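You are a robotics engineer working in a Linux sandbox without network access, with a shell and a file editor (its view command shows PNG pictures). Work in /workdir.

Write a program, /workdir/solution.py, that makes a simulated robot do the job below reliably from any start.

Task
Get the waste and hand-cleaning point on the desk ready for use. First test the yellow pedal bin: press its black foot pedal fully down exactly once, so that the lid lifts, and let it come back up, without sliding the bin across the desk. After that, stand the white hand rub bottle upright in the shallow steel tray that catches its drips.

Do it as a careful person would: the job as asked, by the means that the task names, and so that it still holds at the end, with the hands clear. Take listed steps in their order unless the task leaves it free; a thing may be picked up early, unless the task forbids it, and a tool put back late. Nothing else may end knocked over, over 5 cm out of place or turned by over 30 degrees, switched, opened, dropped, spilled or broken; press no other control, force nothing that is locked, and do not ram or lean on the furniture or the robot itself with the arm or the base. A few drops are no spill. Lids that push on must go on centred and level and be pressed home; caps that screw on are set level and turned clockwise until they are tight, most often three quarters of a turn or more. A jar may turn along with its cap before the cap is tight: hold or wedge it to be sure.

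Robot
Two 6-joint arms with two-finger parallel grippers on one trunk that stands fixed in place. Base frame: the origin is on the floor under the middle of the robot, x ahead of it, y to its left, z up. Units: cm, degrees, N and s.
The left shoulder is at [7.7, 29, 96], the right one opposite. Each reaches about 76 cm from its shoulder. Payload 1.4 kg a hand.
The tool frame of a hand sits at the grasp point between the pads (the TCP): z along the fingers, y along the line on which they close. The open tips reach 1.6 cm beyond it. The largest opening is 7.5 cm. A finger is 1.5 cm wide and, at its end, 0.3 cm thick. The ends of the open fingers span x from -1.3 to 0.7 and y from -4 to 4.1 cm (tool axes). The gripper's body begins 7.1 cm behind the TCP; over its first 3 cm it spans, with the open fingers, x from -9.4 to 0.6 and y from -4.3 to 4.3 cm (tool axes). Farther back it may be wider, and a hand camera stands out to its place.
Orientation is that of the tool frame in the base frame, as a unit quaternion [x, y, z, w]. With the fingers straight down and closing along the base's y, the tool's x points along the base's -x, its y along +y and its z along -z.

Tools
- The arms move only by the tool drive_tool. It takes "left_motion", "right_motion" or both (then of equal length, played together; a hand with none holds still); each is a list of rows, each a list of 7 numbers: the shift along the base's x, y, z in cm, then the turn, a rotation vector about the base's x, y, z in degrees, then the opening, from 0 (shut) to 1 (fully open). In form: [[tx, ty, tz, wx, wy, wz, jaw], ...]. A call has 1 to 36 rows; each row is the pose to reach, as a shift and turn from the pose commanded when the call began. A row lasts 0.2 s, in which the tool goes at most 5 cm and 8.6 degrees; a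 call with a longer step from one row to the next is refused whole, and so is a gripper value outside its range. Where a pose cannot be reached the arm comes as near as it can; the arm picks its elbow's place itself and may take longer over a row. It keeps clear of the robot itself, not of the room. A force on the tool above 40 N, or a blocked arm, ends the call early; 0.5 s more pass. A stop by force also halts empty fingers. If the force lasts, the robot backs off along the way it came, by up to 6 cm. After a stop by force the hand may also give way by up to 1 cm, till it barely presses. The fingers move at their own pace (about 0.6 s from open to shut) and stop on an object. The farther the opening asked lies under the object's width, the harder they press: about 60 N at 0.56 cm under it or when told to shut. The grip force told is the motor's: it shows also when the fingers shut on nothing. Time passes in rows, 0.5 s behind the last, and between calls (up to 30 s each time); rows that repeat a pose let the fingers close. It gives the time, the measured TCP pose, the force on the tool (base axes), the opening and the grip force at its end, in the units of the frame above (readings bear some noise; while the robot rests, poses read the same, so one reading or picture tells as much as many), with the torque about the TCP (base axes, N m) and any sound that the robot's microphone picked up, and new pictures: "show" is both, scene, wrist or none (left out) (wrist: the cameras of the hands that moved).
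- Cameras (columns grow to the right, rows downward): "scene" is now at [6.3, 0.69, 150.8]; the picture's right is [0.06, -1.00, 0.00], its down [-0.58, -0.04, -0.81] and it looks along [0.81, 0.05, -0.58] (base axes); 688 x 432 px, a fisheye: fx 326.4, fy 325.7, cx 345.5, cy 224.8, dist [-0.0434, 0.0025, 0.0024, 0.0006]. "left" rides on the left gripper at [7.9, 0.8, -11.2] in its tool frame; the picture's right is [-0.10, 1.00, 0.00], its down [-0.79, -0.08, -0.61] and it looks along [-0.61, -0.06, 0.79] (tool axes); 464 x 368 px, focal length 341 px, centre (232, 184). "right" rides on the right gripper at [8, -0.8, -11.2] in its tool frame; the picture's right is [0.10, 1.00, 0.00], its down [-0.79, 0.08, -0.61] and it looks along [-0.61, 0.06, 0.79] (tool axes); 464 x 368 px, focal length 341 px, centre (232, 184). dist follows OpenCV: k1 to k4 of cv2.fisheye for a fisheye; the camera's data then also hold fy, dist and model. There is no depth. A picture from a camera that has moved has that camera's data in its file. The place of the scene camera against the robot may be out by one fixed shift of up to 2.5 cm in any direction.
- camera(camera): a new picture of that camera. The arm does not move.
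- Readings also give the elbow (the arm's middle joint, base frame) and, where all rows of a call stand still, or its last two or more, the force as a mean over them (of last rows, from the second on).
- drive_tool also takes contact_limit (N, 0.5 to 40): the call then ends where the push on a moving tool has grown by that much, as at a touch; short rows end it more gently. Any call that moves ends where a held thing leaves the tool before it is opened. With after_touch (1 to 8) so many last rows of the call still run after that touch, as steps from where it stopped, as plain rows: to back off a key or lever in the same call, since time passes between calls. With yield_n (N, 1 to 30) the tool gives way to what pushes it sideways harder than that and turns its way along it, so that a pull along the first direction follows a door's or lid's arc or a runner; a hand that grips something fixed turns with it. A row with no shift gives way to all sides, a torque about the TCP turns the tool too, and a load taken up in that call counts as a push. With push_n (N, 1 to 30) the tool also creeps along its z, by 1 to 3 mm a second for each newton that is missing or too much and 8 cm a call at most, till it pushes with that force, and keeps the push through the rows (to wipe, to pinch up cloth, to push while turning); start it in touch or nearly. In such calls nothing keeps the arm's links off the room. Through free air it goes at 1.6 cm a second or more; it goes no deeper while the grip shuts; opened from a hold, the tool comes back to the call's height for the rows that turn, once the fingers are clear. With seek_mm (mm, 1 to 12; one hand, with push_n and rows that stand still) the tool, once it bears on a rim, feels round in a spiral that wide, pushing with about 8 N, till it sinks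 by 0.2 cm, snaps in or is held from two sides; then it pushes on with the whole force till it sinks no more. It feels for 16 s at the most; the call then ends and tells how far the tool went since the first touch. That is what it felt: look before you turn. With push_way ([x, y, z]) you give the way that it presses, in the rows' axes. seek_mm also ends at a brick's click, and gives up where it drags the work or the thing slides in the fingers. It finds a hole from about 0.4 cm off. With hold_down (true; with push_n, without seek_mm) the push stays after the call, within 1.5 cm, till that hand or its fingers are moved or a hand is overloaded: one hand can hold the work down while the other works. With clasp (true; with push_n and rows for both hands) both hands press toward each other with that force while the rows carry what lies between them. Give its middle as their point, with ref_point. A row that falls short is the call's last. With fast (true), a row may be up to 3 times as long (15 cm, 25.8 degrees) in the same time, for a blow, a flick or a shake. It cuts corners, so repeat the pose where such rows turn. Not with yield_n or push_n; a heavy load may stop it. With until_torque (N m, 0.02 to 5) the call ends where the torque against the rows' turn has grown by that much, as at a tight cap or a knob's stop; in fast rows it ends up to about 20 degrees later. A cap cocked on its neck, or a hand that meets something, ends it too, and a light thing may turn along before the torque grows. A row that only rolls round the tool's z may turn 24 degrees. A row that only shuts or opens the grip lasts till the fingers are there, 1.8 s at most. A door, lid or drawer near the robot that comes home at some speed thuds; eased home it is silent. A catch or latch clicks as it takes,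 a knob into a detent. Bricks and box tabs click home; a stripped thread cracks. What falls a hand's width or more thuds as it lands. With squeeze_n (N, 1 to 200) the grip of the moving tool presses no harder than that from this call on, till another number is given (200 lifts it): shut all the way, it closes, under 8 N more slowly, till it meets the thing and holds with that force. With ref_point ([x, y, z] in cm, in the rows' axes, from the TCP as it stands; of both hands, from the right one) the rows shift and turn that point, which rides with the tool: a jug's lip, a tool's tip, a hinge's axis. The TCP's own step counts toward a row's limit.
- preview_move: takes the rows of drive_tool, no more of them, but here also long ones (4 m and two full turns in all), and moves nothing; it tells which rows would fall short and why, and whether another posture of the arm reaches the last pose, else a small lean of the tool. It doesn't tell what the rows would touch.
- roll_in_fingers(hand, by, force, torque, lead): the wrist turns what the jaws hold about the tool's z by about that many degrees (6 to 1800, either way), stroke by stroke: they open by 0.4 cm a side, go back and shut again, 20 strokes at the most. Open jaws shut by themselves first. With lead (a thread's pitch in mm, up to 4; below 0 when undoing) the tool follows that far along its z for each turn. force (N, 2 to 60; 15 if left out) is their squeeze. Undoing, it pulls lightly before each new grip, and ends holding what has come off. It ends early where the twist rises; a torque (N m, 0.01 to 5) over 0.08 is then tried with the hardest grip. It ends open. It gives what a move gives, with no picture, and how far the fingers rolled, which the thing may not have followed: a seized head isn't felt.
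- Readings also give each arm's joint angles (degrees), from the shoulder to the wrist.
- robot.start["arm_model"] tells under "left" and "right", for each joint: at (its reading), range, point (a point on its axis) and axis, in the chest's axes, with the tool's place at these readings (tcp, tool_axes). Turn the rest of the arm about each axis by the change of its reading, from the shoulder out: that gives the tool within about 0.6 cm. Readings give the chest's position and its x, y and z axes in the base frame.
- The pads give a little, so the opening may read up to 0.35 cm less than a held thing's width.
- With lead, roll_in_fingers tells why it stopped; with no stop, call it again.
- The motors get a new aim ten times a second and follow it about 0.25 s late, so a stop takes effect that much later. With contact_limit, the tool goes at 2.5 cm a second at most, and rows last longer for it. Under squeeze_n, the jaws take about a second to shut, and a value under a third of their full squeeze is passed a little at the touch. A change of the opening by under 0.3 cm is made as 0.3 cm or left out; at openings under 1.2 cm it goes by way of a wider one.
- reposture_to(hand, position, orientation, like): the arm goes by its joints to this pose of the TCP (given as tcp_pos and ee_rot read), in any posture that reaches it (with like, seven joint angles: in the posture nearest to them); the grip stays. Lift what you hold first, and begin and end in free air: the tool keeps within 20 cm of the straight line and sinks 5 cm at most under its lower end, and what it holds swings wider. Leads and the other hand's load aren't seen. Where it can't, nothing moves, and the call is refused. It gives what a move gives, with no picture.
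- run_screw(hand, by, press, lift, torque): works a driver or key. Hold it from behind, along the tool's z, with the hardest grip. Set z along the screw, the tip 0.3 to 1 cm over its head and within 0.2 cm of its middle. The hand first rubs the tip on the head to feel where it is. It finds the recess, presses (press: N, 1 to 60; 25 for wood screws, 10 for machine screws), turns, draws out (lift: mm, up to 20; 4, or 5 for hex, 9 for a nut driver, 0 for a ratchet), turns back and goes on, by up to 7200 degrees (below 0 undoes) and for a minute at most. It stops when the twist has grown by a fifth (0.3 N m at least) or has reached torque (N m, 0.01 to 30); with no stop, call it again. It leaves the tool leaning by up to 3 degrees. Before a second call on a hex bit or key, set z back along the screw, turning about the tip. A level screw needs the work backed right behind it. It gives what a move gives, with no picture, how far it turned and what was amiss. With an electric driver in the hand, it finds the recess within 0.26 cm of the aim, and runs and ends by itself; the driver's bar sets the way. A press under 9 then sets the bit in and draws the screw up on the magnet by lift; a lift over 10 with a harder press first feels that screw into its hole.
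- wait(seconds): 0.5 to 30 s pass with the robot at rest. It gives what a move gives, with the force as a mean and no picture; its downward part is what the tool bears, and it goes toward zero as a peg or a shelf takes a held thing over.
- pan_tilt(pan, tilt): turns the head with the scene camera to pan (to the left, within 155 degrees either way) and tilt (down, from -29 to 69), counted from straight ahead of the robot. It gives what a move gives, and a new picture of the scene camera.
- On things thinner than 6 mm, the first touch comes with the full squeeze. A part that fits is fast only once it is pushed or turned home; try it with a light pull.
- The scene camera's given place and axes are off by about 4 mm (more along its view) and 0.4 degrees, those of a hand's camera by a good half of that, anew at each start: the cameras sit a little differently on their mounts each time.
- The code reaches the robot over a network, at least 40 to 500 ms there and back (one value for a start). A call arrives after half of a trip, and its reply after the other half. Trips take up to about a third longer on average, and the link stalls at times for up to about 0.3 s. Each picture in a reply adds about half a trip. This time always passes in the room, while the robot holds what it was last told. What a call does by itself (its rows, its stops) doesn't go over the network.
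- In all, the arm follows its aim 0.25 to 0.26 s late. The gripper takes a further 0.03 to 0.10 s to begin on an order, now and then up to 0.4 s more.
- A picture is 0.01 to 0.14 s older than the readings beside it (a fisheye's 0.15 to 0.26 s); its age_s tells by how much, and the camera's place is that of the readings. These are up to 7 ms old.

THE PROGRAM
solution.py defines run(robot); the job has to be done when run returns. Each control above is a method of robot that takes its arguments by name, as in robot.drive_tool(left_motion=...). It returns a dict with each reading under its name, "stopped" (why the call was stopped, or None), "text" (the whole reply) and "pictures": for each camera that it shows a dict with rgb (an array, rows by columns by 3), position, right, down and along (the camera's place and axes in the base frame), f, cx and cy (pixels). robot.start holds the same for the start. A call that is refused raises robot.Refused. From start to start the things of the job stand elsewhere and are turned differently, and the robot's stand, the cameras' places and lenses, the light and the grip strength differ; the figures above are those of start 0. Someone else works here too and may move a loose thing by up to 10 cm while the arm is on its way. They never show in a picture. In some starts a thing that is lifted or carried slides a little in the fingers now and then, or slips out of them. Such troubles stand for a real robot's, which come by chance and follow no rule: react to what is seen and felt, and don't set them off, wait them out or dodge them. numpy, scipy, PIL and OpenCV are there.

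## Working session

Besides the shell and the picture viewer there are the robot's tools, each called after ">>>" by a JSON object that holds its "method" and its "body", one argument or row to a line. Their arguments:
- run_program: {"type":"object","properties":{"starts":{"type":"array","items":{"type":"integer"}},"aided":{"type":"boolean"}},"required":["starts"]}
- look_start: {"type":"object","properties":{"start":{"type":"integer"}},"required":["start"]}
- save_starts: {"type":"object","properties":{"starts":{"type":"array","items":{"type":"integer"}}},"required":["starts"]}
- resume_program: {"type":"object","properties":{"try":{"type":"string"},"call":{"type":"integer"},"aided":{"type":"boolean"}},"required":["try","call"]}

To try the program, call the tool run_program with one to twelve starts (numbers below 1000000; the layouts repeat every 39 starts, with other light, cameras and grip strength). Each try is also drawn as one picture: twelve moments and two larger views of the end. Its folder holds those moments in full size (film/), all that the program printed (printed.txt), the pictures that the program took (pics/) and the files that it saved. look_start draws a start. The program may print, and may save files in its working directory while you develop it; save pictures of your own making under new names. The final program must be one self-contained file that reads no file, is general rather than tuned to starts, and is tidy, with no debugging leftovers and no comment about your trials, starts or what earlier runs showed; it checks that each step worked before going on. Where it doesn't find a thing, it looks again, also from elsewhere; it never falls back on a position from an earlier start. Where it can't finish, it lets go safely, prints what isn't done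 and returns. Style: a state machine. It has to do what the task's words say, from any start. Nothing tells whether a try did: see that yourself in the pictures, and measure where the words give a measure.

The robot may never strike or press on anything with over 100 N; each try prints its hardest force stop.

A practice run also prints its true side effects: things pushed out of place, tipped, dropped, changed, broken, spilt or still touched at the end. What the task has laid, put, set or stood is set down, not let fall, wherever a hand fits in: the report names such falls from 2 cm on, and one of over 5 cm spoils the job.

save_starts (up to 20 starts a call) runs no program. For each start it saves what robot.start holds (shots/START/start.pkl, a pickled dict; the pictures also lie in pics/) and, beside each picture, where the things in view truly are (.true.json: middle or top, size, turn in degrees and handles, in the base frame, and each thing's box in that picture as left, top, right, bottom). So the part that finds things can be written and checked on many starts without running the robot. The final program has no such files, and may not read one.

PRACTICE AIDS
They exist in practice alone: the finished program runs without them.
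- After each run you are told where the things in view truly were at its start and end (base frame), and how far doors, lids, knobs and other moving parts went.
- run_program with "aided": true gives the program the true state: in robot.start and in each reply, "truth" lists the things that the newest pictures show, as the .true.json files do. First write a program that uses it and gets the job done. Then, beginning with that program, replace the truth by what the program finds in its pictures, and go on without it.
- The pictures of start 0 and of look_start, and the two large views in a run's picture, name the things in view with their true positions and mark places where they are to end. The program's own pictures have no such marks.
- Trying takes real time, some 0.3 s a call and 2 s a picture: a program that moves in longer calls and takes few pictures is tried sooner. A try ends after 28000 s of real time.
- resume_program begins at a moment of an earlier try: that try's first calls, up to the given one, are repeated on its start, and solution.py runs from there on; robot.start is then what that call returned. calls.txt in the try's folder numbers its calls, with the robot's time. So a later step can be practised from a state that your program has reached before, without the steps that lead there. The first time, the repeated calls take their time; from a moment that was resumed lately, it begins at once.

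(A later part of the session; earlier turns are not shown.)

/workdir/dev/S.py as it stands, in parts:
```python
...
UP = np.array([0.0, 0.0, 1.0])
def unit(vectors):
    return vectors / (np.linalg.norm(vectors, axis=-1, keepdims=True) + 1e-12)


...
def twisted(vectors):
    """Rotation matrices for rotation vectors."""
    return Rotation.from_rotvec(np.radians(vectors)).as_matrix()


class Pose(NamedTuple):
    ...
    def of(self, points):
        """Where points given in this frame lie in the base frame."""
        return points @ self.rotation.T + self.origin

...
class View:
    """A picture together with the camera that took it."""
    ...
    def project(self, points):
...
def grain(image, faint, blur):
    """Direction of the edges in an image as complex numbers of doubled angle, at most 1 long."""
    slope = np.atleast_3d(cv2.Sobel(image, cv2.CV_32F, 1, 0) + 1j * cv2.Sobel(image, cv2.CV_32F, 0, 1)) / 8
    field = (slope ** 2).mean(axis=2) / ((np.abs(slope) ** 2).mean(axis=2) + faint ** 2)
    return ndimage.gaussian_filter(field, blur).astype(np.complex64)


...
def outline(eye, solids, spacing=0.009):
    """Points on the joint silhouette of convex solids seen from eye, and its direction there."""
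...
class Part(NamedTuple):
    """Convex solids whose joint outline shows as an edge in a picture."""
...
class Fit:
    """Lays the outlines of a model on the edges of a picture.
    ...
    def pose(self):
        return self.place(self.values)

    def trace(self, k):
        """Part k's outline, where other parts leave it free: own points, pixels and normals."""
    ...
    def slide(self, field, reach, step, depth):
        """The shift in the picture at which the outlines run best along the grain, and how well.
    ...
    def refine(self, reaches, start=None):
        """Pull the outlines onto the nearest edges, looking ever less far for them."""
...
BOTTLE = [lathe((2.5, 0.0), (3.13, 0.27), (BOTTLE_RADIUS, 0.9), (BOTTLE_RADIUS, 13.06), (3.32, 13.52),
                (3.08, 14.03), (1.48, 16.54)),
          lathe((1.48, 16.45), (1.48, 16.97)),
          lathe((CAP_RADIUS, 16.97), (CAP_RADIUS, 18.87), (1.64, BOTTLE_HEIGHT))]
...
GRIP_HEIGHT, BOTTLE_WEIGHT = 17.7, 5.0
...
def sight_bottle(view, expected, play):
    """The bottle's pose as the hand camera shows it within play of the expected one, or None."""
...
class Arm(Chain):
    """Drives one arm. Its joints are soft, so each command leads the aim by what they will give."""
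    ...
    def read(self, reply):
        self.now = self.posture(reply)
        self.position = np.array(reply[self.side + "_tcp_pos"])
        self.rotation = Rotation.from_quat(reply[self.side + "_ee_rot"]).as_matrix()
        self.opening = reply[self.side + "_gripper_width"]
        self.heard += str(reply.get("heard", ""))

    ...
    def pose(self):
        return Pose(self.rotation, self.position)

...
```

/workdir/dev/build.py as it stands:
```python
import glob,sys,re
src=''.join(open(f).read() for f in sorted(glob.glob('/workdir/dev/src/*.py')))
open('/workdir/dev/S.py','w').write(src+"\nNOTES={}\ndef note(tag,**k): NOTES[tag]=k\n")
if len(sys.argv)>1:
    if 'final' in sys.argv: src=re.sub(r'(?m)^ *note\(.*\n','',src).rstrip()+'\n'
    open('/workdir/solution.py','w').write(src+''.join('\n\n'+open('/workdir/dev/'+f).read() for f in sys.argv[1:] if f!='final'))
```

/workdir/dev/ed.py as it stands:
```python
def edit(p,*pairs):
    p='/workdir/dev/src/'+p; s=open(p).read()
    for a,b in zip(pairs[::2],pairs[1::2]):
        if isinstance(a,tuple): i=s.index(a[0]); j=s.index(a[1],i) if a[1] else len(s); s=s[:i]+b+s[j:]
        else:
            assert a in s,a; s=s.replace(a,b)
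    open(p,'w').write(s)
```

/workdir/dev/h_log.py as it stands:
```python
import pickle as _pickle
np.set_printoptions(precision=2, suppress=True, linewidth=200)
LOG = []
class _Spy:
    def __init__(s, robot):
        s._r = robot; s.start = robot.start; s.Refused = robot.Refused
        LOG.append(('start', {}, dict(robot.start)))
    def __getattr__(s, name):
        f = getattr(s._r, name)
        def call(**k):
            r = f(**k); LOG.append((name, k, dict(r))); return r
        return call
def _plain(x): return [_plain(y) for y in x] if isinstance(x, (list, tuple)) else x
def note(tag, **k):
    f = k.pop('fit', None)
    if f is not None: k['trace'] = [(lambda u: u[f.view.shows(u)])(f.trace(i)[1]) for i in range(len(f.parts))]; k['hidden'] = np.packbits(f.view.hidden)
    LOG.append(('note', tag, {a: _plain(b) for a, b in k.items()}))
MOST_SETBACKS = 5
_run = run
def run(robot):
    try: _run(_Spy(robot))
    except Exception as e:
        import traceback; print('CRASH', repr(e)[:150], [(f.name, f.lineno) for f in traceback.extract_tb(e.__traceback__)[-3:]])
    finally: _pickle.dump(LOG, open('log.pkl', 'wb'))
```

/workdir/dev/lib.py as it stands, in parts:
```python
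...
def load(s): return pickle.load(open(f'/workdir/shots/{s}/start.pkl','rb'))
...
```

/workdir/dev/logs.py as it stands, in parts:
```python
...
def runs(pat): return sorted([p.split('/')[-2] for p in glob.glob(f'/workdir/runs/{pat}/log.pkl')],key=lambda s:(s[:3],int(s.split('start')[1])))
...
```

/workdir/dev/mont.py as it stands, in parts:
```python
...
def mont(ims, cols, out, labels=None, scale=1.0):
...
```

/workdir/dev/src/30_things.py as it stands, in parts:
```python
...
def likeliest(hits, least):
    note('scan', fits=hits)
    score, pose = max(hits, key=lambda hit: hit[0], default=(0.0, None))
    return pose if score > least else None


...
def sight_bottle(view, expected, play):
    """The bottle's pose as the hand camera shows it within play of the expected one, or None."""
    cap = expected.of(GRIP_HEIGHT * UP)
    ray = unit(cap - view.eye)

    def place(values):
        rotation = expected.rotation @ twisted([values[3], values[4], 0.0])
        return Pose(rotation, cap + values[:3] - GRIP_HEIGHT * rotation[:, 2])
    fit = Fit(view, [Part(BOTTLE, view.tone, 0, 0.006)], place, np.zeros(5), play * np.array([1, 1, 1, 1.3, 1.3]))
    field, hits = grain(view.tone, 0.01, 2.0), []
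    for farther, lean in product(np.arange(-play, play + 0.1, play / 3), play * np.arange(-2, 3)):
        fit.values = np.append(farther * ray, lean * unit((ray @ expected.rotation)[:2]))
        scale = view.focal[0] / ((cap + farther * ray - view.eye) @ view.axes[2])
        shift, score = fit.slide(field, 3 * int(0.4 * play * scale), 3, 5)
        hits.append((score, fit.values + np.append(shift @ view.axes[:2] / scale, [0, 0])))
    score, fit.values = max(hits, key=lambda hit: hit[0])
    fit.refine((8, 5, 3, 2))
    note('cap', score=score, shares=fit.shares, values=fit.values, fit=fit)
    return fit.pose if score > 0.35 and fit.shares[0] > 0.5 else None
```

```bash
cd /workdir; cat dev/src/40_arm.py dev/src/50_plan.py
```

```text
# ---------------------------------------------------------------- driving an arm

FRICTION_LAG = np.array([0.2, 0.5, 0.4, 0.45, 0.3, 0.3])  # degrees by which a moving joint trails
MOST_ROWS, ROW_TURN = 36, 7.5


class Setback(Exception):
    """A step did not work."""


def between(postures, step):
    """A path through postures on which no joint turns by more than step at a time."""
    path = [postures[0][None]]
    for here, there in zip(postures, postures[1:]):
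        path.append(np.linspace(here, there, int(np.abs(there - here).max() / step) + 2)[1:])
    return np.concatenate(path)


class Arm(Chain):
    """Drives one arm. Its joints are soft, so each command leads the aim by what they will give."""

    def __init__(self, robot, side):
        super().__init__(robot.start, side)
        self.robot, self.jaw, self.heard = robot, 1.0, ""
        self.read(robot.start)
        self.start_over()

    def read(self, reply):
        self.now = self.posture(reply)
        self.position = np.array(reply[self.side + "_tcp_pos"])
        self.rotation = Rotation.from_quat(reply[self.side + "_ee_rot"]).as_matrix()
        self.opening = reply[self.side + "_gripper_width"]
        self.heard += str(reply.get("heard", ""))

    @property
    def pose(self):
        return Pose(self.rotation, self.position)

    def start_over(self):
        """Take the measured posture as the commanded one, as the robot does after a stop."""
        self.aim = self.command = self.now
        self.push, self.lead, self.trim = np.zeros(3), np.zeros(6), np.zeros(6)

    def give(self, posture, push):
        return np.degrees(self.torques(posture, push, FINGERTIP) / STIFFNESS)

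    def move(self, postures=(), pace=4.0, push=None, rest=1, **options):
        """Go through the postures at pace cm a row, while the tool's push changes evenly to push."""
        aims = between([self.aim, self.aim, *postures], 1.0)
        pushes = np.linspace(self.push, self.push if push is None else push, len(aims))
        leads = [self.lead]
        for step in np.diff(aims, axis=0):
            leads.append(np.clip(leads[-1] + 5 * step, -FRICTION_LAG, FRICTION_LAG))
        commands = aims + self.give(aims, pushes) + leads + self.trim
        self.aim, self.push, self.lead = aims[-1], pushes[-1], leads[-1]
        self.send(between([self.command, *commands[1:]], 0.5), pace, rest, options)

    def send(self, commands, pace, rest, options):
        positions, rotations = self.tool(commands)
        turns = Rotation.from_matrix(rotations[1:] @ np.swapaxes(rotations[:-1], 1, 2)).magnitude()
        steps = np.maximum(np.linalg.norm(np.diff(positions, axis=0), axis=1) / pace, np.degrees(turns) / ROW_TURN)
        clock = np.append(0.0, np.cumsum(steps + 1e-6))
        ticks = np.append(np.linspace(0, clock[-1], int(clock[-1]) + 2)[1:], [clock[-1]] * rest)
        commands = np.stack([np.interp(ticks, clock, joint) for joint in commands.T], axis=1)
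        for batch in np.array_split(commands, -(-len(commands) // MOST_ROWS)):
            (origin, axes), (positions, rotations) = self.tool(self.command), self.tool(batch)
            twists = Rotation.from_matrix(rotations @ axes.T).as_rotvec(degrees=True)
            rows = np.column_stack([positions - origin, twists, np.full(len(batch), self.jaw)])
            reply = self.robot.drive_tool(**{self.side + "_motion": rows.tolist()}, **options)
            self.command = batch[-1]
            self.read(reply)
            trouble = reply["stopped"] or next((key for key in reply if "out of reach" in key), None)
            if trouble:
                self.start_over()
                raise Setback(f"the {self.side} arm stopped: {trouble}")

    def follow(self, positions, rotations, **options):
        """Move the tool through these poses, or not at all where one of them is out of reach."""
        postures = self.solve(positions, rotations)
        if np.isnan(postures).any():
            raise Setback(f"the {self.side} arm does not reach far enough")
        self.move(postures, **options)

    def go(self, position, rotation=None, **options):
        """Move the tool along a straight line."""
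        start, axes = self.tool(self.aim)
        twist = Rotation.from_matrix((axes if rotation is None else rotation) @ axes.T).as_rotvec(degrees=True)
        shares = np.linspace(0, 1, 12)[1:, None]
        self.follow(start + shares * (position - start), twisted(shares * twist) @ axes, **options)

    def shift(self, by, **options):
        self.go(self.tool(self.aim)[0] + by, **options)

    def back_off(self, distance, **options):
        """Draw the tool back along its fingers, as far as the arm reaches."""
        position, rotation = self.tool(self.aim)
        postures = self.solve(position - np.linspace(0, distance, 12)[1:, None] * self.rotation[:, 2], rotation)
        self.move(list(takewhile(allowed, postures)), **options)

    def correct(self):
        """Trim the next commands by what the arm is off its aim."""
        miss = self.aim - self.now
        miss *= np.abs(miss) > 0.1
        self.trim = self.trim + 0.8 * miss
        self.lead = np.clip(self.lead + 2 * miss, -FRICTION_LAG, FRICTION_LAG)

    def settle(self, within=0.2):
        for _ in range(3):
            if np.linalg.norm(self.tool(self.aim)[0] - self.position) > within:
                self.correct()
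                self.move(pace=1.0)

    def relax(self):
        """Command the posture that the arm has, so that it does not spring off when it lets go."""
        self.send(np.array([self.command, self.now]), 0.5, 1, {})
        self.aim = self.command
        self.push, self.lead, self.trim = np.zeros(3), np.zeros(6), np.zeros(6)

    def grip(self, jaw, **options):
        if jaw != self.jaw:
            self.jaw = jaw
            self.move(rest=6, **options)

    def look(self):
        """A picture of the hand's camera, with the gripper masked out."""
        view = View(self.robot.camera(camera=self.side)["pictures"][self.side])
        fingers = [(piece + [0, self.opening / 2, 0]) * [1, side, 1] for piece in FINGER_PIECES for side in (1, -1)]
        view.cover(map(self.pose.of, [BODY_PIECE, *fingers]), 9)
        return view


# ---------------------------------------------------------------- choosing hands and ways

STAND_OFF = 8.0      # how far before its goal the hand takes its first close look
PEDAL_STROKE = 2.8
CARRY_HEIGHT = 3.9   # of the bottle's foot over the desk
# The fingers' opening, and where the bottle's axis is to cross the pads, in the tool frame.
FULL_OPENING, GRIP_POINT = 7.5, np.array([-0.3, 0.0, -0.5])
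# The same for a fallen bottle, where the fingertips have to keep off the desk.
LOW_OPENING, LOW_GRIP_POINT = 5.4, np.array([-0.3, 0.0, 0.0])


class Layout:
    """Where the things were last seen."""

    def __init__(self):
        self.bin = self.bottle = self.tray = None
        self.home = None  # where the bottle stood at first
        self.panelling = []

    def bin_posts(self):
        """Upright cylinders (middle of the top, radius) that fill out the bin."""
        pedal = [[*self.bin.of(PEDAL_SPOT + [0, side, 0]), 2.8] for side in (-2.4, 0, 2.4)]
        return np.array([[*self.bin.of(BIN_HEIGHT * UP), BIN_RADIUS + 0.2], *pedal])

    def fixtures(self):
        posts = [[0, 0, DESK, 999], *self.bin_posts(), *self.panelling]
        if self.tray:
            posts += [[*self.tray.of(np.array([along, 0, TRAY_HEIGHT])), 7.5] for along in (-5, 0, 5)]
        return np.array(posts)

    def bottle_posts(self):
        if has_fallen(self.bottle):
            return np.array([[*self.bottle.of(along * UP) + BOTTLE_RADIUS * UP, 4.0] for along in (3, 9, 15)])
        return np.array([[*self.bottle.of(14.5 * UP), BOTTLE_RADIUS], [*self.bottle.of(BOTTLE_HEIGHT * UP), 2.0]])

    def posts(self):
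        return np.concatenate([self.fixtures(), self.bottle_posts()])


def gap(centres, radii, posts):
    """The least distance between these balls and these upright cylinders."""
    least, (x, y, z) = 99.0, np.moveaxis(centres, -1, 0).copy()
    for post in posts:
        side, top = np.sqrt((x - post[0]) ** 2 + (y - post[1]) ** 2) - post[3], z - post[2]
        distance = np.where(np.minimum(side, top) > 0, np.sqrt(side ** 2 + top ** 2), np.maximum(side, top))
        least = np.minimum(least, (distance - radii).min(axis=-1, initial=99))
    return least


def options(*ranges):
    return np.array(list(product(*ranges)), float).T


def reaches(arm, position, rotations):
    """The postures for a position, and merits for the reach that is left beyond it."""
    outward = heading(bearing(position.reshape(-1, 3)[0] - arm.base))
    beyond = [arm.solve(position + farther * outward, rotations, 0.0) for farther in (-1, -0.5, 0, 0.5, 1, 2, 3)]
    return arm.solve(position, rotations, 2.0), 2.0 * np.isfinite(beyond)[..., 0].sum(axis=0)


def best(merits):
    merits = np.where(np.isnan(merits), -np.inf, merits)
    return merits.max(), merits.argmax()


def staleness(rotations, tried):
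    """A cost for orientations like those that have been tried in vain."""
    alike = 1 + 2 * np.cos(np.radians(18))
    return sum(2.0 * (np.sum(rotations * rotation, axis=(-1, -2)) > alike) for rotation in tried)


def plan_press(arm, layout, tried):
    """The merit and the tool's orientation of this arm's best way to press the pedal."""
    spot = layout.bin.of(PEDAL_SPOT)
    swerve, pitch, roll = options(range(-70, 71, 10), range(16, 69, 4), range(-90, 91, 15))
    rotations = tool_axes(bearing(spot - arm.base) + swerve, pitch, roll)
    touch = spot - rotations @ FINGERTIP
    down, spare = reaches(arm, touch - PEDAL_STROKE * UP, rotations)
    centres, radii = arm.balls(np.stack([arm.solve(touch - STAND_OFF * rotations[..., 2], rotations),
                                         arm.solve(touch, rotations), down]), 0.0)
    hand = np.linalg.norm(centres[1] - spot, axis=-1) > 6.5
    room = gap(np.where(hand[..., None], centres, 999), radii, layout.fixtures()).min(axis=0)
    to_bottle = gap(centres, radii, layout.bottle_posts()).min(axis=0)
    camera = touch + rotations @ CAMERA_BALLS[0, :3]
    sight = gap(np.linspace(camera, spot, 6, axis=1)[:, :4], np.zeros(4), layout.bottle_posts())
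    strain = np.linalg.norm(arm.give(down, -20 * UP)[:, 3:], axis=1)
    merits = (3 * np.minimum(room, 2.0) + 2 * np.minimum(to_bottle, 3.5) + 0.5 * np.minimum(sight, 6.0)
              + 0.5 * np.minimum(camera[:, 2] - spot[2], 4.0) + spare
              - 0.15 * strain - 0.02 * np.abs(swerve) - 0.03 * np.abs(roll) - staleness(rotations, tried))
    merit, k = best(np.where(np.minimum(room, to_bottle) > 0.3, merits, np.nan))
    note('press plan ' + arm.side, merit=merit, way=(swerve[k], pitch[k], roll[k]), room=room[k], bottle=to_bottle[k], elbow=down[k, 2], sight=sight[k], cam=camera[k, 2] - spot[2])
    return merit, rotations[k]


def plan_hold(arm, cap, pitches, posts, eye):
    """For each pitch, the merit and the tool's orientation of the best way to hold the cap there."""
    swerve, pitch = np.meshgrid(np.arange(-60.0, 61.0, 10.0), pitches)
    rotations = tool_axes(bearing(cap - arm.base) + swerve, pitch)
    position = cap - rotations @ GRIP_POINT
    hold, spare = reaches(arm, position, rotations)
    before = arm.solve(position - STAND_OFF * rotations[..., 2], rotations)
    centres, radii = arm.balls(np.stack([before, hold]), FULL_OPENING)
    room = gap(centres, radii, posts).min(axis=0)
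    sight = unit(cap - GRIP_HEIGHT * UP - eye)
    to_sight = (np.linalg.norm(np.cross(centres[1] - eye, sight), axis=-1) - radii).min(axis=-1)
    merits = (3 * np.minimum(room, 3.0) + 0.3 * np.minimum(to_sight, 6.0) + spare
              - 0.03 * np.abs(swerve) - 0.03 * np.abs(pitch - 32) - 0.1 * np.maximum(pitch - 36, 0))
    merits = np.where(room > 0.3, merits, -np.inf)
    return merits.max(axis=1), rotations[np.arange(len(pitches)), merits.argmax(axis=1)]


def plan_grasp(arm, layout, tried, eye):
    """The merit and the tool's orientation of this arm's best grasp for bringing the bottle to the tray."""
    pitches = np.arange(-8.0, 57.0, 4.0)
    (taking, rotations), (setting, _) = (plan_hold(arm, pose.of(GRIP_HEIGHT * UP), pitches, layout.fixtures(), eye)
                                         for pose in (layout.bottle, layout.tray))
    merit, k = best(taking + setting - staleness(rotations, tried))
    note('grasp plan ' + arm.side, merit=merit, pitch=pitches[k], yaw=bearing(rotations[k][:, 2]))
    return merit, rotations[k]


def plan_raising(arm, layout, tried):
    """The merit and the tool's orientation of this arm's best grasp on the fallen bottle, and the bottle's way up."""
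    lying, shares = layout.bottle, np.linspace(0, 1, 7)[:, None]
    around, pitch, swerve, along = options(range(-60, 61, 10), range(-8, 65, 8), range(-60, 61, 20), (0, 5, 10))
    upright = turned("Z", bearing(lying.origin - arm.base) + swerve - around)
    twist = Rotation.from_matrix(upright @ lying.rotation.T).as_rotvec(degrees=True)
    axes = np.array([twisted(share * twist) for share in shares]) @ lying.rotation
    feet = lying.of((shares * along)[..., None] * UP)
    feet[..., 2] = DESK + CARRY_HEIGHT * shares ** 3 + BOTTLE_RADIUS * np.linalg.norm(axes[..., :2, 2], axis=-1)
    rotations = axes @ tool_axes(around, pitch)
    positions = feet + GRIP_HEIGHT * axes[..., 2] - rotations @ LOW_GRIP_POINT
    postures = np.stack([arm.solve(positions[0] - STAND_OFF * rotations[0, ..., 2], rotations[0]),
                         *arm.solve(positions, rotations, -0.5)])
    to_limits = np.minimum(postures - JOINT_LOW, JOINT_HIGH - postures).min(axis=(0, 2))
    able = np.isfinite(to_limits) & np.all(np.diff(axes[..., 2, 2], axis=0) > 0, axis=0)
    centres, radii = arm.balls(postures[:, able], LOW_OPENING)
    hand = np.linalg.norm(centres[1] - lying.of(GRIP_HEIGHT * UP), axis=-1) > 5.0
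    room = np.full(len(able), np.nan)
    room[able] = gap(np.where(hand[..., None], centres, 999), radii, layout.fixtures()).min(axis=0)
    room = np.minimum(room, gap(feet[-1, :, None], np.array([BOTTLE_RADIUS]), layout.bin_posts()))
    merits = (3 * np.minimum(room, 2.5) + 0.3 * np.minimum(to_limits, 12) - 0.06 * np.abs(around) - 0.1 * along
              - 0.02 * np.abs(pitch - 20) - 0.02 * np.linalg.norm(twist, axis=1) - staleness(rotations[0], tried))
    merit, k = best(np.where(room > 0.3, merits, np.nan))
    note('raise plan ' + arm.side, merit=merit, way=(around[k], pitch[k], swerve[k], along[k]), room=room[k], able=able.sum(), twist=np.linalg.norm(twist[k]))
    return merit, rotations[0, k], [Pose(*both) for both in zip(axes[:, k], feet[:, k])]


def detour(start, goal, layout):
    """The places, if any, that the bottle's foot has to pass to keep off the bin and its pedal."""
    ways = [[]] + [[(3 * start + goal) / 4 - out * layout.bin.rotation[:, 0]] for out in (3, 6, 9, 12)]

    def merit(way):
        path = between([start, *way, goal], 1.0)[2:]
        return min(gap(path, np.full(len(path), BOTTLE_RADIUS), layout.bin_posts()), 1.0)
    return max(ways, key=merit)


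def route(arm, goal, posts):
    """Postures that lead from the parked arm to the goal with the most room to spare."""
    position, rotation = arm.tool(goal)
    up, back = options((0, 6, 12, 20), (0, 6, 12, 20))
    vias = arm.solve(position + up[:, None] * UP - back[:, None] * heading(goal[0]), rotation)
    ways = [[arm.parked(via[0]), via, goal] for via in [goal, *vias] if not np.isnan(via).any()]

    def merit(way):
        path = between(way, 3.0)
        room = gap(*arm.balls(path, arm.opening), posts)
        return -np.sum(np.maximum(7 - room, 0) ** 3) - len(path)
    return max(ways, key=merit)
```

```bash
cd /workdir/dev
cat > t61.py <<'EOF'
# replay logs through the current code, collecting sight_bottle's inputs
import sys,pickle,io,contextlib; from logs import *; import S
from multiprocessing import Pool
class Done(BaseException): pass
class Fake:
    class Refused(Exception): pass
    def __init__(s,L): s.L=[x for x in L if x[0]!='note']; s.start=s.L[0][2]; s.i=1
def collect(run):
    L=log(run); out=[]; start=L[0][2]
    if 'arm_model' not in start: start={**log('043_start1182')[0][2],**start}
    class R: pass
    r=R(); r.start=start; arms={s:S.Arm(r,s) for s in('left','right')}
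    pic=None; state=None; truth=None
    for n,k,rep in L:
        if n!='note':
            if 'left_tcp_pos' in rep:
                for a in arms.values(): a.read(rep)
            if rep.get('pictures'): pic=list(rep['pictures'].items())[0]
        elif k=='state': state=rep['state']
        elif k=='cap' and 'hidden' in rep and pic[0]!='scene':
            a=arms[pic[0]]
            out.append(dict(run=run,state=state,pic=pic[1],side=pic[0],tool=tuple(a.pose),opening=a.opening,**rep))
    return out
if __name__=='__main__':
    rs=[r for p in ('019*','020*','036*','037*','038*','039*','043*','044*') for r in runs(p)]
    with Pool(2) as p: C=sum(p.map(collect,rs),[])
    pickle.dump(C,open('caps.pkl','wb'))
    import collections; print(len(rs),len(C),collections.Counter(c['state'] for c in C))
    for st in ('REACH_FOR_BOTTLE','LIFT_BOTTLE','CARRY_BOTTLE','RAISE_FALLEN_BOTTLE'):
        sc=np.array([[c['score'],c['shares'][0]] for c in C if c['state']==st]); print(st,np.percentile(sc,[0,2,10,50],axis=0).round(2).tolist())
EOF
python3 t61.py
```

```text
44 464 Counter({'REACH_FOR_BOTTLE': 260, 'RAISE_FALLEN_BOTTLE': 74, 'CARRY_BOTTLE': 61, 'LIFT_BOTTLE': 59, 'STAND_BOTTLE_AT_HOME': 10})
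REACH_FOR_BOTTLE [[0.45, 0.6], [0.51, 0.76], [0.58, 0.84], [0.69, 0.94]]
LIFT_BOTTLE [[0.43, 0.78], [0.44, 0.8], [0.51, 0.86], [0.58, 0.97]]
CARRY_BOTTLE [[0.38, 0.8], [0.38, 0.84], [0.43, 0.86], [0.48, 0.92]]
RAISE_FALLEN_BOTTLE [[0.37, 0.36], [0.39, 0.43], [0.42, 0.51], [0.51, 0.92]]
```

```bash
cd /workdir/dev; cat h_drop.py | cut -c1-200; cat h_modes.py | cut -c1-200; tail -n 8 h_resume.py | cut -c1-160 | tail -n 7; ls ../runs/041_start1182 ../runs/041_start1182/pics | head -30; head -c 700 ../runs/041_start1182/calls.txt
```

```text
# dev: skip the pedal; on the first carry, let the bottle fall on the tray's rim
import time as _time
_init = Job.__init__
def _init2(self, robot):
    _init(self, robot); self.pedal_pressed, self.widest_lid = True, 68.0
    self._R = np.random.default_rng(int(abs(sum(robot.start['left_tcp_pos'])) * 100))
Job.__init__ = _init2
_carry = Job.carry_bottle
def _drop(self):
    tray, hold = self.layout.tray, self.hold
    way = tray.inverse().of(hold.source); way = way / np.max(np.abs(way[:2]) / (np.array([9.7, 5.7]) + self._R.uniform(-2, 2.8)))
    real = self.spot_in_tray; self.spot_in_tray = lambda: tray.of(way * [1, 1, 0])
    try: _carry(self)
    finally: del self.spot_in_tray
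    Job.carry_bottle = _carry
    self.arm.grip(1.0)
    self._dropped = True
    raise Setback('FAKE drop')
Job.carry_bottle = _drop
MOST_SETBACKS = 3
_init=Job.__init__
def _init2(self,robot):
    robot.start={**_d['start'],**robot.start}
    _init(self,robot); self.pedal_pressed,self.widest_lid=True,68.0
    self.first_view=View(_d['old'],_d['shift']); L=self.layout
    L.home,L.tray=Pose(*_d['bottle']),Pose(*_d['tray']); L.bottle=standing(L.tray.origin)
Job.__init__=_init2
../runs/041_start1182:
calls.txt
film
film.png
pics
printed.txt
solution.py

../runs/041_start1182/pics:
000_left.json
000_left.png
000_right.json
000_right.png
000_scene.json
000_scene.png
001_scene.json
001_scene.png
005_scene.json
005_scene.png
006_scene.json
006_scene.png
007_scene.json
007_scene.png
008_scene.json
008_scene.png
011_scene.json
011_scene.png
013_right.json
013_right.png
016_right.json
1 1.3 s pan_tilt
2 5.5 s drive_tool
3 8.1 s drive_tool
4 9.3 s pan_tilt
5 10.4 s camera
6 10.5 s camera
7 11.1 s camera
8 21.5 s drive_tool
9 21.6 s camera
10 24.1 s drive_tool
11 24.1 s camera
12 26.6 s drive_tool
13 26.7 s camera
14 29.1 s drive_tool
15 29.1 s camera
16 31.0 s drive_tool
17 33.0 s drive_tool
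18 34.7 s drive_tool
19 35.9 s drive_tool
20 37.3 s drive_tool
21 38.6 s drive_tool
22 40.0 s drive_tool
23 41.5 s drive_tool
24 42.8 s drive_tool
25 44.2 s drive_tool
26 45.2 s drive_tool
27 45.2 s camera
28 46.5 s drive_tool
29 46.5 s camera
30 47.8 s drive_tool
31 47.8 s camera
32 50.1 s drive_tool
33 52.4 s drive_tool
34 54.6 s drive_tool
35 61.6 s drive_tool
36 63.3 s drive_tool
3
```

```bash
cd /workdir/dev; cat > t61.py <<'EOF'
# replay each run's own program on its log, collecting sight_bottle's inputs
import os; os.environ['OMP_NUM_THREADS']='1'
import sys,pickle,io,contextlib,tempfile; from logs import *
from multiprocessing import Pool
class Done(BaseException): pass
class Fake:
    class Refused(Exception): pass
    def __init__(s,L): s.L=[x for x in L if x[0]!='note']; s.start=s.L[0][2]; s.i=1
    def __getattr__(s,name):
        def call(**k):
            if s.i>=len(s.L) or s.L[s.i][0]!=name: raise Done
            s.i+=1; s.last=s.L[s.i-1][2]; return s.last
        return call
def collect(run):
    os.chdir(tempfile.mkdtemp()); out=[]; G={'__name__':'m'}
    exec(open(f'/workdir/runs/{run}/solution.py').read(),G); F=Fake(log(run)); real=G['sight_bottle']
    G['note']=lambda *a,**k:None
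    def spy(view,expected,play):
        r=real(view,expected,play)
        out.append(dict(run=run,pic=list(F.last['pictures'].values())[0],hidden=view.hidden,expected=tuple(expected),play=play,got=r and tuple(r))); return r
    G['sight_bottle']=spy
    with contextlib.redirect_stdout(io.StringIO()):
        try: G['_run'](F)
        except Done: pass
    return out
if __name__=='__main__':
    rs=[r for p in ('019*','036*','037*','038*','039*','043*','044*') for r in runs(p)]
    with Pool(2) as p: C=sum(p.map(collect,rs,1),[])
    pickle.dump(C,open('/workdir/dev/caps.pkl','wb'))
    import collections; print(len(rs),len(C),collections.Counter((c['play'],c['got'] is None) for c in C))
EOF
time python3 t61.py 2>&1 | tail -5 | cut -c1-400
```

```text
32 351 Counter({(2.0, False): 149, (1.0, False): 114, (4.0, False): 61, (3.0, False): 20, (2.0, True): 4, (4.0, True): 3})
real	8m16.750s
user	15m57.598s
sys	0m4.395s
```

```bash
cd /workdir/dev; cat > t62.py <<'EOF'
import os; os.environ['OMP_NUM_THREADS']='1'
import pickle,sys,time; from S import *; from multiprocessing import Pool
import S; S.note=lambda *a,**k:None
np.set_printoptions(precision=2,suppress=True,linewidth=200)
C=pickle.load(open('caps.pkl','rb'))
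def mk(c):
    v=View(c['pic']); v.hidden=c['hidden']; return v
def cands(view, expected, play):
    cap = expected.of(GRIP_HEIGHT * UP); ray = unit(cap - view.eye)
    def place(values):
        rotation = expected.rotation @ twisted([values[3], values[4], 0.0])
        return Pose(rotation, cap + values[:3] - GRIP_HEIGHT * rotation[:, 2])
    new=lambda:Fit(view, [Part(BOTTLE, view.tone, 0, 0.006)], place, np.zeros(5), play * np.array([1, 1, 1, 1.3, 1.3]))
    fit=new(); field = grain(view.tone, 0.01, 2.0); out=[]
    for farther in np.arange(-play, play + 0.1, play / 3):
        hits=[]
        for lean in play * np.arange(-2, 3):
            fit.values = np.append(farther * ray, lean * unit((ray @ expected.rotation)[:2]))
            scale = view.focal[0] / ((cap + farther * ray - view.eye) @ view.axes[2])
            shift, score = fit.slide(field, 3 * int(0.4 * play * scale), 3, 5)
            hits.append((score, fit.values + np.append(shift @ view.axes[:2] / scale, [0, 0])))
        score,v=max(hits,key=lambda h:h[0]); f=new().refine((8,5,3,2),v)
        out.append((score,f.slide(field,0,1,5)[1],f.shares[0],f.values,f))
    return out
if __name__=='__main__':
    import cv2; from mont import mont
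    ims=[]
    for i,c in enumerate(C):
        if c['run'].startswith('044') and c['play']==4:
            v=mk(c); o=cands(v,Pose(*c['expected']),c['play']); print(i,c['got'] is None)
            for x in o: print('  ',np.array(x[:3]),x[3])
            im=c['pic']['rgb'][...,::-1].copy(); im[v.is_pale&(v.hidden==0)]//=np.array([2,1,1],np.uint8)
            f=o[3][4]; f.values=np.zeros(5)
            for u in f.trace(0)[1]: cv2.circle(im,tuple(np.rint(u).astype(int).tolist()),1,(0,0,255),-1)
            ims.append(im[::-1,::-1].copy())
            if len(ims)==3: break
    mont(ims,3,'../view/z.png',scale=1)
EOF
python3 t62.py
```

```text
343 False
   [0.52 0.26 0.5 ] [-1.3   0.48  6.03  0.67 -0.83]
   [0.48 0.34 0.53] [-0.37  1.24  5.29  2.42 -0.31]
   [0.42 0.19 0.36] [ 0.69  0.08  4.57 -3.28  5.84]
   [0.42 0.17 0.46] [ 2.73  0.62  3.83 -2.88  1.53]
   [0.41 0.14 0.42] [ 3.43  0.98  3.4  -3.    4.07]
   [0.4  0.11 0.38] [ 4.81  1.88  2.32 -4.89  4.85]
   [0.38 0.4  0.53] [ 7.65  2.88 -0.7   0.94 13.72]
345 False
   [0.54 0.33 0.51] [-1.83  0.51  6.21  1.33 -1.88]
   [0.49 0.32 0.56] [-1.02  1.23  5.92  3.69 -3.91]
   [0.43 0.33 0.49] [ 0.74  2.08  4.43  3.61 -0.61]
   [0.42 0.17 0.43] [ 3.07  0.69  3.47 -1.33  3.63]
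   [0.41 0.15 0.38] [ 2.59  0.84  3.73 -8.15  0.9 ]
   [0.41 0.14 0.49] [ 4.18  1.19  2.84 -9.98  0.76]
   [0.41 0.16 0.53] [ 4.51  1.8   2.7  -4.71  0.65]
347 False
   [0.53 0.28 0.53] [-0.75  0.68  5.9   4.05 -1.49]
   [0.48 0.21 0.5 ] [-0.05  0.41  5.49  3.66  0.46]
   [0.45 0.19 0.51] [1.44 1.54 4.85 9.02 0.01]
   [0.4  0.19 0.4 ] [ 1.81  1.48  4.62  4.82 -1.7 ]
   [0.38 0.07 0.51] [ 3.8   2.21  2.43 -0.79 11.37]
   [0.39 0.06 0.4 ] [ 4.27  2.49  2.45 -4.03  6.9 ]
   [0.38 0.08 0.4 ] [ 4.44  2.17  2.48 -2.37  6.94]
```

View /workdir/view/z.png

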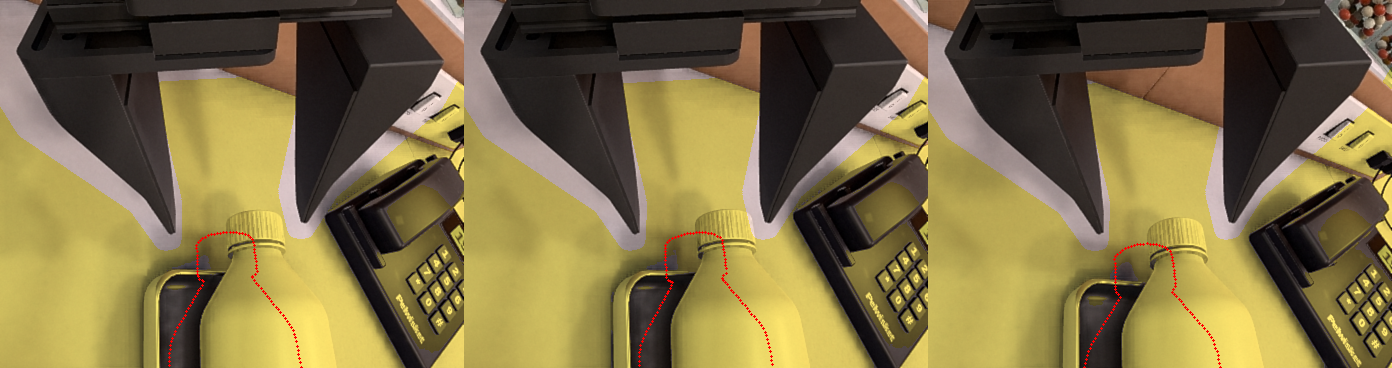

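```bash
cd /workdir/dev; cat > t63.py <<'EOF'
from t62 import *
import cv2; from mont import mont
ims=[]
for i,sh in ((343,(-28,20)),(345,(-32,20)),(347,(-32,24))):
    c=C[i]; view=mk(c); expected=Pose(*c['expected']); play=4
    cap = expected.of(GRIP_HEIGHT * UP); ray = unit(cap - view.eye)
    def place(values):
        rotation = expected.rotation @ twisted([values[3], values[4], 0.0])
        return Pose(rotation, cap + values[:3] - GRIP_HEIGHT * rotation[:, 2])
    for parts in ([Part(BOTTLE, view.tone, 0, 0.006)],[Part(BOTTLE, view.tone, 0, 0.006),Part(BOTTLE[2:], view.tone, 0, 0.006)]):
        f=Fit(view, parts, place, np.zeros(5), play * np.array([1, 1, 1, 1.3, 1.3]))
        scale = view.focal[0] / ((cap - view.eye) @ view.axes[2])
        f.refine((8,5,3,2),np.append(np.array(sh)@view.axes[:2]/scale,[0,0]))
        print(i,f.values,f.shares,[(b,fa,round(float(f.slide(grain(view.tone,fa,b),0,1,5)[1]),2)) for b in (1,2) for fa in (.01,.004)])
    im=c['pic']['rgb'][...,::-1].copy()
    for u in f.trace(0)[1]: cv2.circle(im,tuple(np.rint(u).astype(int).tolist()),0,(0,0,255),-1)
    g=grain(view.tone,0.01,2.0); hsv=np.dstack([(np.angle(g)/2/np.pi%1)*179,np.full(g.shape,255),np.abs(g)*255]).astype(np.uint8)
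    if i!=345: ims+=[im[::-1,::-1][170:,100:420].copy(),cv2.cvtColor(hsv,cv2.COLOR_HSV2BGR)[::-1,::-1][170:,100:420].copy()]
mont(ims,4,'../view/z.png',scale=1.1)
EOF
python3 t63.py
```

```text
343 [ 0.97  0.78  1.8   0.91 -1.54] [0.94] [(1, 0.01, 0.59), (1, 0.004, 0.68), (2, 0.01, 0.42), (2, 0.004, 0.5)]
343 [ 0.99  0.8   1.79  0.97 -1.57] [0.92 0.69] [(1, 0.01, 0.5), (1, 0.004, 0.56), (2, 0.01, 0.33), (2, 0.004, 0.38)]
345 [ 1.07  0.83  1.8   1.24 -1.74] [0.9] [(1, 0.01, 0.61), (1, 0.004, 0.69), (2, 0.01, 0.44), (2, 0.004, 0.51)]
345 [ 1.08  0.84  1.81  1.22 -1.81] [0.91 0.66] [(1, 0.01, 0.49), (1, 0.004, 0.54), (2, 0.01, 0.33), (2, 0.004, 0.38)]
347 [ 1.01  0.84  2.12 -0.35 -2.17] [0.94] [(1, 0.01, 0.62), (1, 0.004, 0.7), (2, 0.01, 0.44), (2, 0.004, 0.52)]
347 [ 1.05  0.86  2.09 -0.18 -2.1 ] [0.94 0.69] [(1, 0.01, 0.53), (1, 0.004, 0.56), (2, 0.01, 0.34), (2, 0.004, 0.37)]
```

View /workdir/view/z.png

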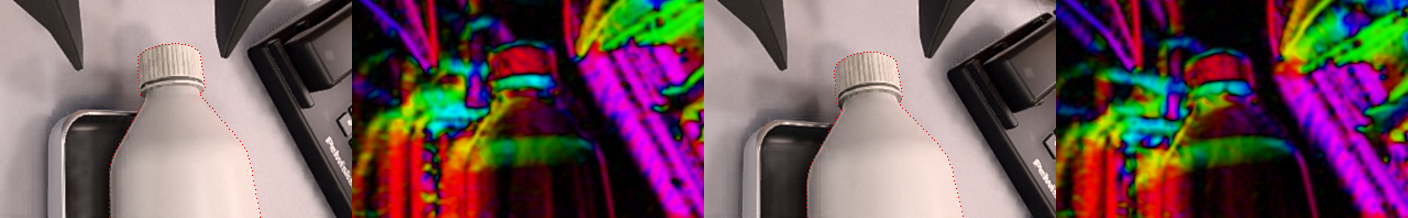

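```bash
cd /workdir/dev; cat > t64.py <<'EOF'
from t62 import *
def new(view, expected, play, blur=1.6, sub=0.6, top=3):
    cap = expected.of(GRIP_HEIGHT * UP); ray = unit(cap - view.eye)
    def place(values):
        rotation = expected.rotation @ twisted([values[3], values[4], 0.0])
        return Pose(rotation, cap + values[:3] - GRIP_HEIGHT * rotation[:, 2])
    mkfit=partial(Fit,view, [Part(BOTTLE, view.tone, 0, 0.006)], place, np.zeros(5), play * np.array([1, 1, 1, 1.3, 1.3]))
    fit=mkfit(); field = grain(view.tone, 0.008, blur)-sub*grain(view.tone, 0.008, 6); hits=[]
    for farther, lean in product(np.arange(-play, play + 0.1, play / 3), play * np.arange(-2, 3)):
        fit.values = np.append(farther * ray, lean * unit((ray @ expected.rotation)[:2]))
        scale = view.focal[0] / ((cap + farther * ray - view.eye) @ view.axes[2])
        shift, score = fit.slide(field, 3 * int(0.4 * play * scale), 3, 5)
        hits.append((score, fit.values + np.append(shift @ view.axes[:2] / scale, [0, 0])))
    hits.sort(key=lambda h:-h[0]); fine=grain(view.tone,0.008,1.0)
    fits=[mkfit().refine((8,5,3,2),v) for _,v in hits[:top]]
    return [(h[0],f.slide(fine,0,1,5)[1],f.shares[0],f.pose.of(GRIP_HEIGHT*UP)) for h,f in zip(hits,fits)]
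def one(i):
    c=C[i]; v=mk(c); e=Pose(*c['expected']); t=time.process_time(); r=new(v,e,c['play']); t=time.process_time()-t
    res=dict(i=i,t=t,base=r,old=c['got'] and Pose(*c['got']).of(GRIP_HEIGHT*UP))
    if c['play']==4:
        b=max(r,key=lambda x:x[1]*x[2]); R=np.random.default_rng(i); res['pert']=[]
        for k in range(3):
            d=unit(R.normal(size=3))*R.uniform(1.5,3.8); e2=Pose(e.rotation,e.origin+b[3]-e.of(GRIP_HEIGHT*UP)+d)
            o=sight_bottle(v,e2,4.0); res['pert'].append((o and o.of(GRIP_HEIGHT*UP),new(v,e2,4.0)))
        # bottle not where it is sought
        e2=Pose(e.rotation,e.origin+9*v.axes[0]*(-1)**i); o=sight_bottle(v,e2,4.0); res['gone']=(o and o.of(GRIP_HEIGHT*UP),new(v,e2,4.0))
    return res
if __name__=='__main__':
    with Pool(2) as p: pickle.dump(p.map(one,range(len(C)),4),open('caps_r.pkl','wb'))
EOF
cat > t65.py <<'EOF'
from t62 import *
R=pickle.load(open('caps_r.pkl','rb')); pick=lambda r:max(r,key=lambda x:x[1]*x[2]); n=np.linalg.norm
print('time',np.percentile([r['t'] for r in R],[50,100]))
D=[];Q=[]
for r in R:
    b=pick(r['base']); d=n(b[3]-r['old']) if r['old'] is not None else 9; D.append(d); Q.append(b[:3])
    if d>0.35 or b[1]*b[2]<.36: print(r['i'],C[r['i']]['run'],C[r['i']]['play'],round(d,2),np.array(b[:3]))
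print('diff',np.percentile(D,[50,90,95]),'q',np.percentile(Q,[2,5,50],axis=0).tolist())
o=w=t=0
for r in R:
    for old,nw in r.get('pert',[]):
        b=pick(r['base'])[3]; t+=1; o+=old is None or n(old-b)>1; w+=n(pick(nw)[3]-b)>1
print('perturbed',t,'old wrong',o,'new wrong',w)
g=[(r['gone'][0] is not None and n(r['gone'][0]-pick(r['base'])[3])>1,pick(r['gone'][1]),pick(r['base'])[3]) for r in R if 'gone' in r]
print('gone: old false',sum(x[0] for x in g),'new false q',np.sort([x[1][1]*x[1][2] for x in g if n(x[1][3]-x[2])>1])[-12:])
EOF
time python3 t64.py && python3 t65.py | cut -c1-250
```

```text
time [0.26 0.6 ]
111 036_start24 2.0 2.79 [0.28 0.47 0.88]
130 037_start5 4.0 0.48 [0.28 0.51 0.42]
193 037_start17 4.0 2.17 [0.49 0.88 0.97]
245 037_start29 1.0 0.4 [0.33 0.57 0.79]
246 037_start29 3.0 0.38 [0.32 0.65 0.94]
268 038_start12 4.0 9 [0.28 0.58 0.64]
284 038_start24 3.0 1.21 [0.33 0.69 0.96]
285 038_start24 3.0 1.45 [0.37 0.7  0.97]
286 038_start24 1.0 1.45 [0.36 0.71 0.97]
319 038_start33 4.0 9 [0.22 0.38 0.52]
320 038_start33 4.0 9 [0.23 0.45 0.44]
343 044_start1182 4.0 4.82 [0.3  0.62 0.94]
344 044_start1182 2.0 9 [0.24 0.49 0.46]
345 044_start1182 4.0 5.28 [0.27 0.64 0.91]
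346 044_start1182 2.0 9 [0.24 0.41 0.64]
347 044_start1182 4.0 4.17 [0.31 0.65 0.94]
348 044_start1182 2.0 9 [0.25 0.5  0.52]
349 044_start1182 4.0 3.98 [0.29 0.64 0.95]
350 044_start1182 2.0 9 [0.25 0.53 0.56]
diff [0.   0.03 0.39] q [[0.27083360292904984, 0.5037675083557122, 0.6428571428571429], [0.30201716772729603, 0.5610113950518895, 0.7890917602996255], [0.42583068038677285, 0.7294704749619827, 0.9444444444444444]]
perturbed 192 old wrong 25 new wrong 9
gone: old false 10 new false q [0.32 0.33 0.33 0.37 0.37 0.39 0.42 0.42 0.43 0.47 0.47 0.49]
real	2m41.078s
user	4m46.298s
sys	0m31.096s
```

```bash
cd /workdir/dev; cat > t66.py <<'EOF'
from t62 import *
import cv2; from mont import mont
import t64,inspect
src=inspect.getsource(t64.new).replace("f.pose.of(GRIP_HEIGHT*UP))","f)"); exec(src)
ims=[]
for i in map(int,sys.argv[1:]):
    c=C[i]; v=mk(c); b=max(new(v,Pose(*c['expected']),c['play']),key=lambda x:x[1]*x[2])
    im=c['pic']['rgb'][...,::-1].copy()
    for u in b[3].trace(0)[1]: cv2.circle(im,tuple(np.rint(u).astype(int).tolist()),1,(0,0,255),-1)
    if c['got']:
        for u in v.project(outline(v.eye,[Pose(*c['got']).of(s) for s in BOTTLE])[0]): cv2.circle(im,tuple(np.rint(u).astype(int).tolist()),1,(255,0,0),-1)
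    ims.append(im[::-1,::-1].copy())
mont(ims,4,'../view/z.png',scale=.72)
EOF
python3 t66.py 111 130 193 268 284 286 319 346
```

```text
(no output)
```

View /workdir/view/z.png

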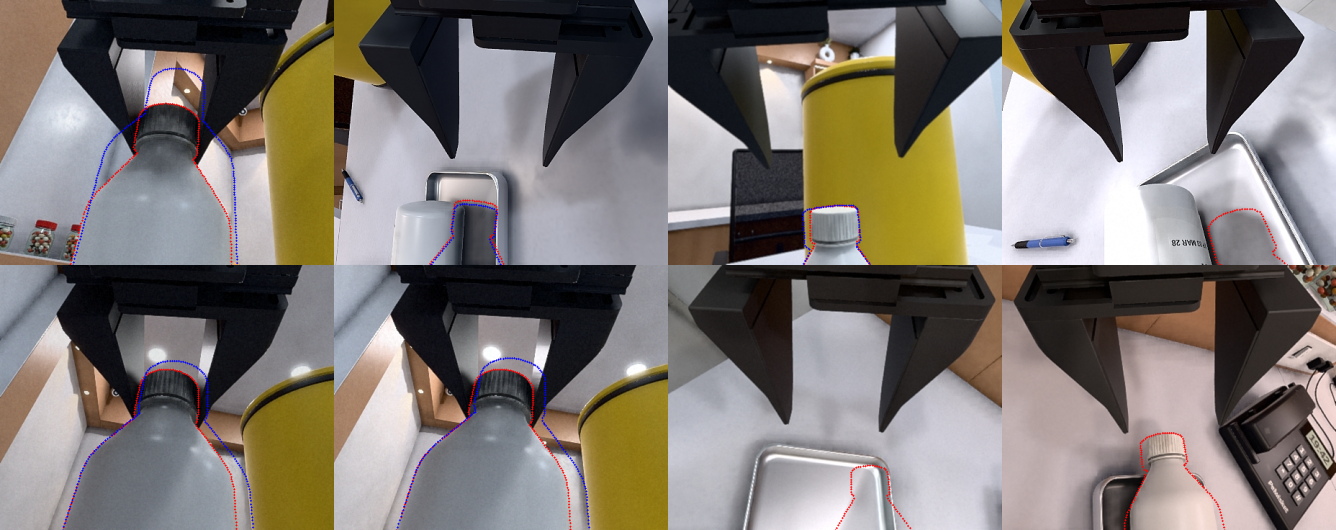

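```bash
cd /workdir/dev; cat > t67.py <<'EOF'
from t62 import *
R=pickle.load(open('caps_r.pkl','rb')); pick=lambda r:max(r,key=lambda x:x[1]*x[2])
for nm,f in (('ordinary',lambda c:c['run'][:3] in('019','043')),('others',lambda c:c['run'][:3] not in('019','043'))):
    q=np.sort([np.prod(pick(r['base'])[1:3]) for r in R if f(C[r['i']])]); print(nm,len(q),q[:16])
EOF
python3 t67.py
python3 - <<'EOF'
import sys; sys.path.insert(0,'/workdir/dev')
from ed import edit
edit('30_things.py',
'''    fit = Fit(view, [Part(BOTTLE, view.tone, 0, 0.006)], place, np.zeros(5), play * np.array([1, 1, 1, 1.3, 1.3]))
    field, hits = grain(view.tone, 0.01, 2.0), []
''','''    parts, spread = [Part(BOTTLE, view.tone, 0, 0.006)], play * np.array([1, 1, 1, 1.3, 1.3])
    fit, grains, hits = Fit(view, parts, place, np.zeros(5), spread), partial(grain, view.tone, 0.008), []
    thin_edges = grains(blur=1.6) - 0.6 * grains(blur=6.0)
''',
'''        shift, score = fit.slide(field, 3 * int(0.4 * play * scale), 3, 5)
''','''        shift, score = fit.slide(thin_edges, 3 * int(0.4 * play * scale), 3, 5)
''',
'''    score, fit.values = max(hits, key=lambda hit: hit[0])
    fit.refine((8, 5, 3, 2))
    note('cap', score=score, shares=fit.shares, values=fit.values, fit=fit)
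    return fit.pose if score > 0.35 and fit.shares[0] > 0.5 else None
''','''    field = grains(blur=1.0)
    fits = [Fit(view, parts, place, np.zeros(5), spread).refine((8, 5, 3, 2), values)
            for _, values in sorted(hits, key=lambda hit: -hit[0])[:3]]
    note('cap', **(lambda f: dict(score=f.slide(field, 0, 1, 5)[1], shares=f.shares, values=f.values, fit=f))(max(fits, key=lambda f: f.slide(field, 0, 1, 5)[1] * f.shares[0])))
    return likeliest([(fit.slide(field, 0, 1, 5)[1] * fit.shares[0], fit.pose) for fit in fits], 0.38)
''')
EOF
cd /workdir; python3 dev/build.py h_log.py h_resume.py
```

```text
ordinary 92 [0.46 0.46 0.51 0.53 0.54 0.55 0.55 0.56 0.57 0.58 0.58 0.58 0.59 0.59 0.61 0.61]
others 259 [0.2  0.2  0.21 0.22 0.26 0.26 0.3  0.37 0.39 0.39 0.4  0.41 0.41 0.42 0.44 0.45]
```

>>> {"method": "resume_program", "body": {
  "try": "041_start1182",
  "call": 64
}}

```text
start 1182: the program ran to its end; ended at 301 s after 123 calls; force stops 0; side effects: none; picture: runs/045_start1182/film.png
truly, at the start (base frame, cm): soiled waste bin pedal middle [60.4, -19.7, 78.9], turned to -0.0 degrees (shut 0.0, open 6.0); hand rub bottle middle [65.0, 6.2, 84.5], turned 107.0 degrees
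truly, at the end (base frame, cm): soiled waste bin pedal middle [60.4, -19.7, 78.9], turned to -0.0 degrees (shut 0.0, open 6.0); hand rub bottle middle [70.7, 22.4, 84.9], turned 57.0 degrees; instrument tray top [70.5, 22.8, 75.3], turned -96.0 degrees
truly, parts that move: soiled waste bin pedal turns from 0 (shut) to 6 (open) degrees: -0 at the start, -0 to -0 on the way, -0 at the end; soiled waste bin lid turns from 0 (shut) to 94 (open) degrees: -0 at the start, -0 to -0 on the way, -0 at the end; desk phone zero key slides from 0 (shut) to 2 (open) mm: -0 at the start, -0 to -0 on the way, -0 at the end; desk phone nine key slides from 0 (shut) to 2 (open) mm: -0 at the start, -0 to -0 on the way, -0 at the end; cove light switch turns from -9 (shut) to 9 (open) degrees: 9 at the start, 9 to 9 on the way, 9 at the end; wall spot switch turns from -9 (shut) to 9 (open) degrees: 9 at the start, 9 to 9 on the way, 9 at the end; shelf light switch turns from -9 (shut) to 9 (open) degrees: 9 at the start, 9 to 9 on the way, 9 at the end
RAISE_FALLEN_BOTTLE: the hand does not see the bottle
LIFT_BOTTLE: the left arm stopped: stopped in row 5 (left hand): the held thing left the tool; the commanded pose is now the measured one
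```

```bash
cd /workdir/dev; python3 show.py 045_start1182 cap 5 0.58 0 10 | cut -c1-120
```

```text
045_start1182 0.44 [0.62] [-1.62  2.85  1.23 -2.98 -3.24]
045_start1182 0.67 [0.93] [ 1.06  0.79  2.21  0.55 -2.58]
045_start1182 0.64 [0.91] [ 0.26 -0.   -0.14 -0.25 -0.05]
045_start1182 0.68 [0.89] [ 0.5  -0.05  0.15  0.31 -0.31]
045_start1182 0.63 [0.93] [ 0.28 -0.31 -0.25 -1.22 -0.31]
045_start1182 0.64 [0.94] [-0.03 -0.02  0.01 -0.29 -0.2 ]
045_start1182 0.66 [0.95] [0.2  0.11 0.24 0.4  0.18]
045_start1182 0.76 [0.94] [-0.14  0.07 -0.24  1.92  0.93]
045_start1182 0.72 [0.89] [ 0.7  -0.57  2.51 -0.66 -1.26]
045_start1182 0.69 [0.81] [-0.25  0.08 -0.32 -1.54 -3.44]
```

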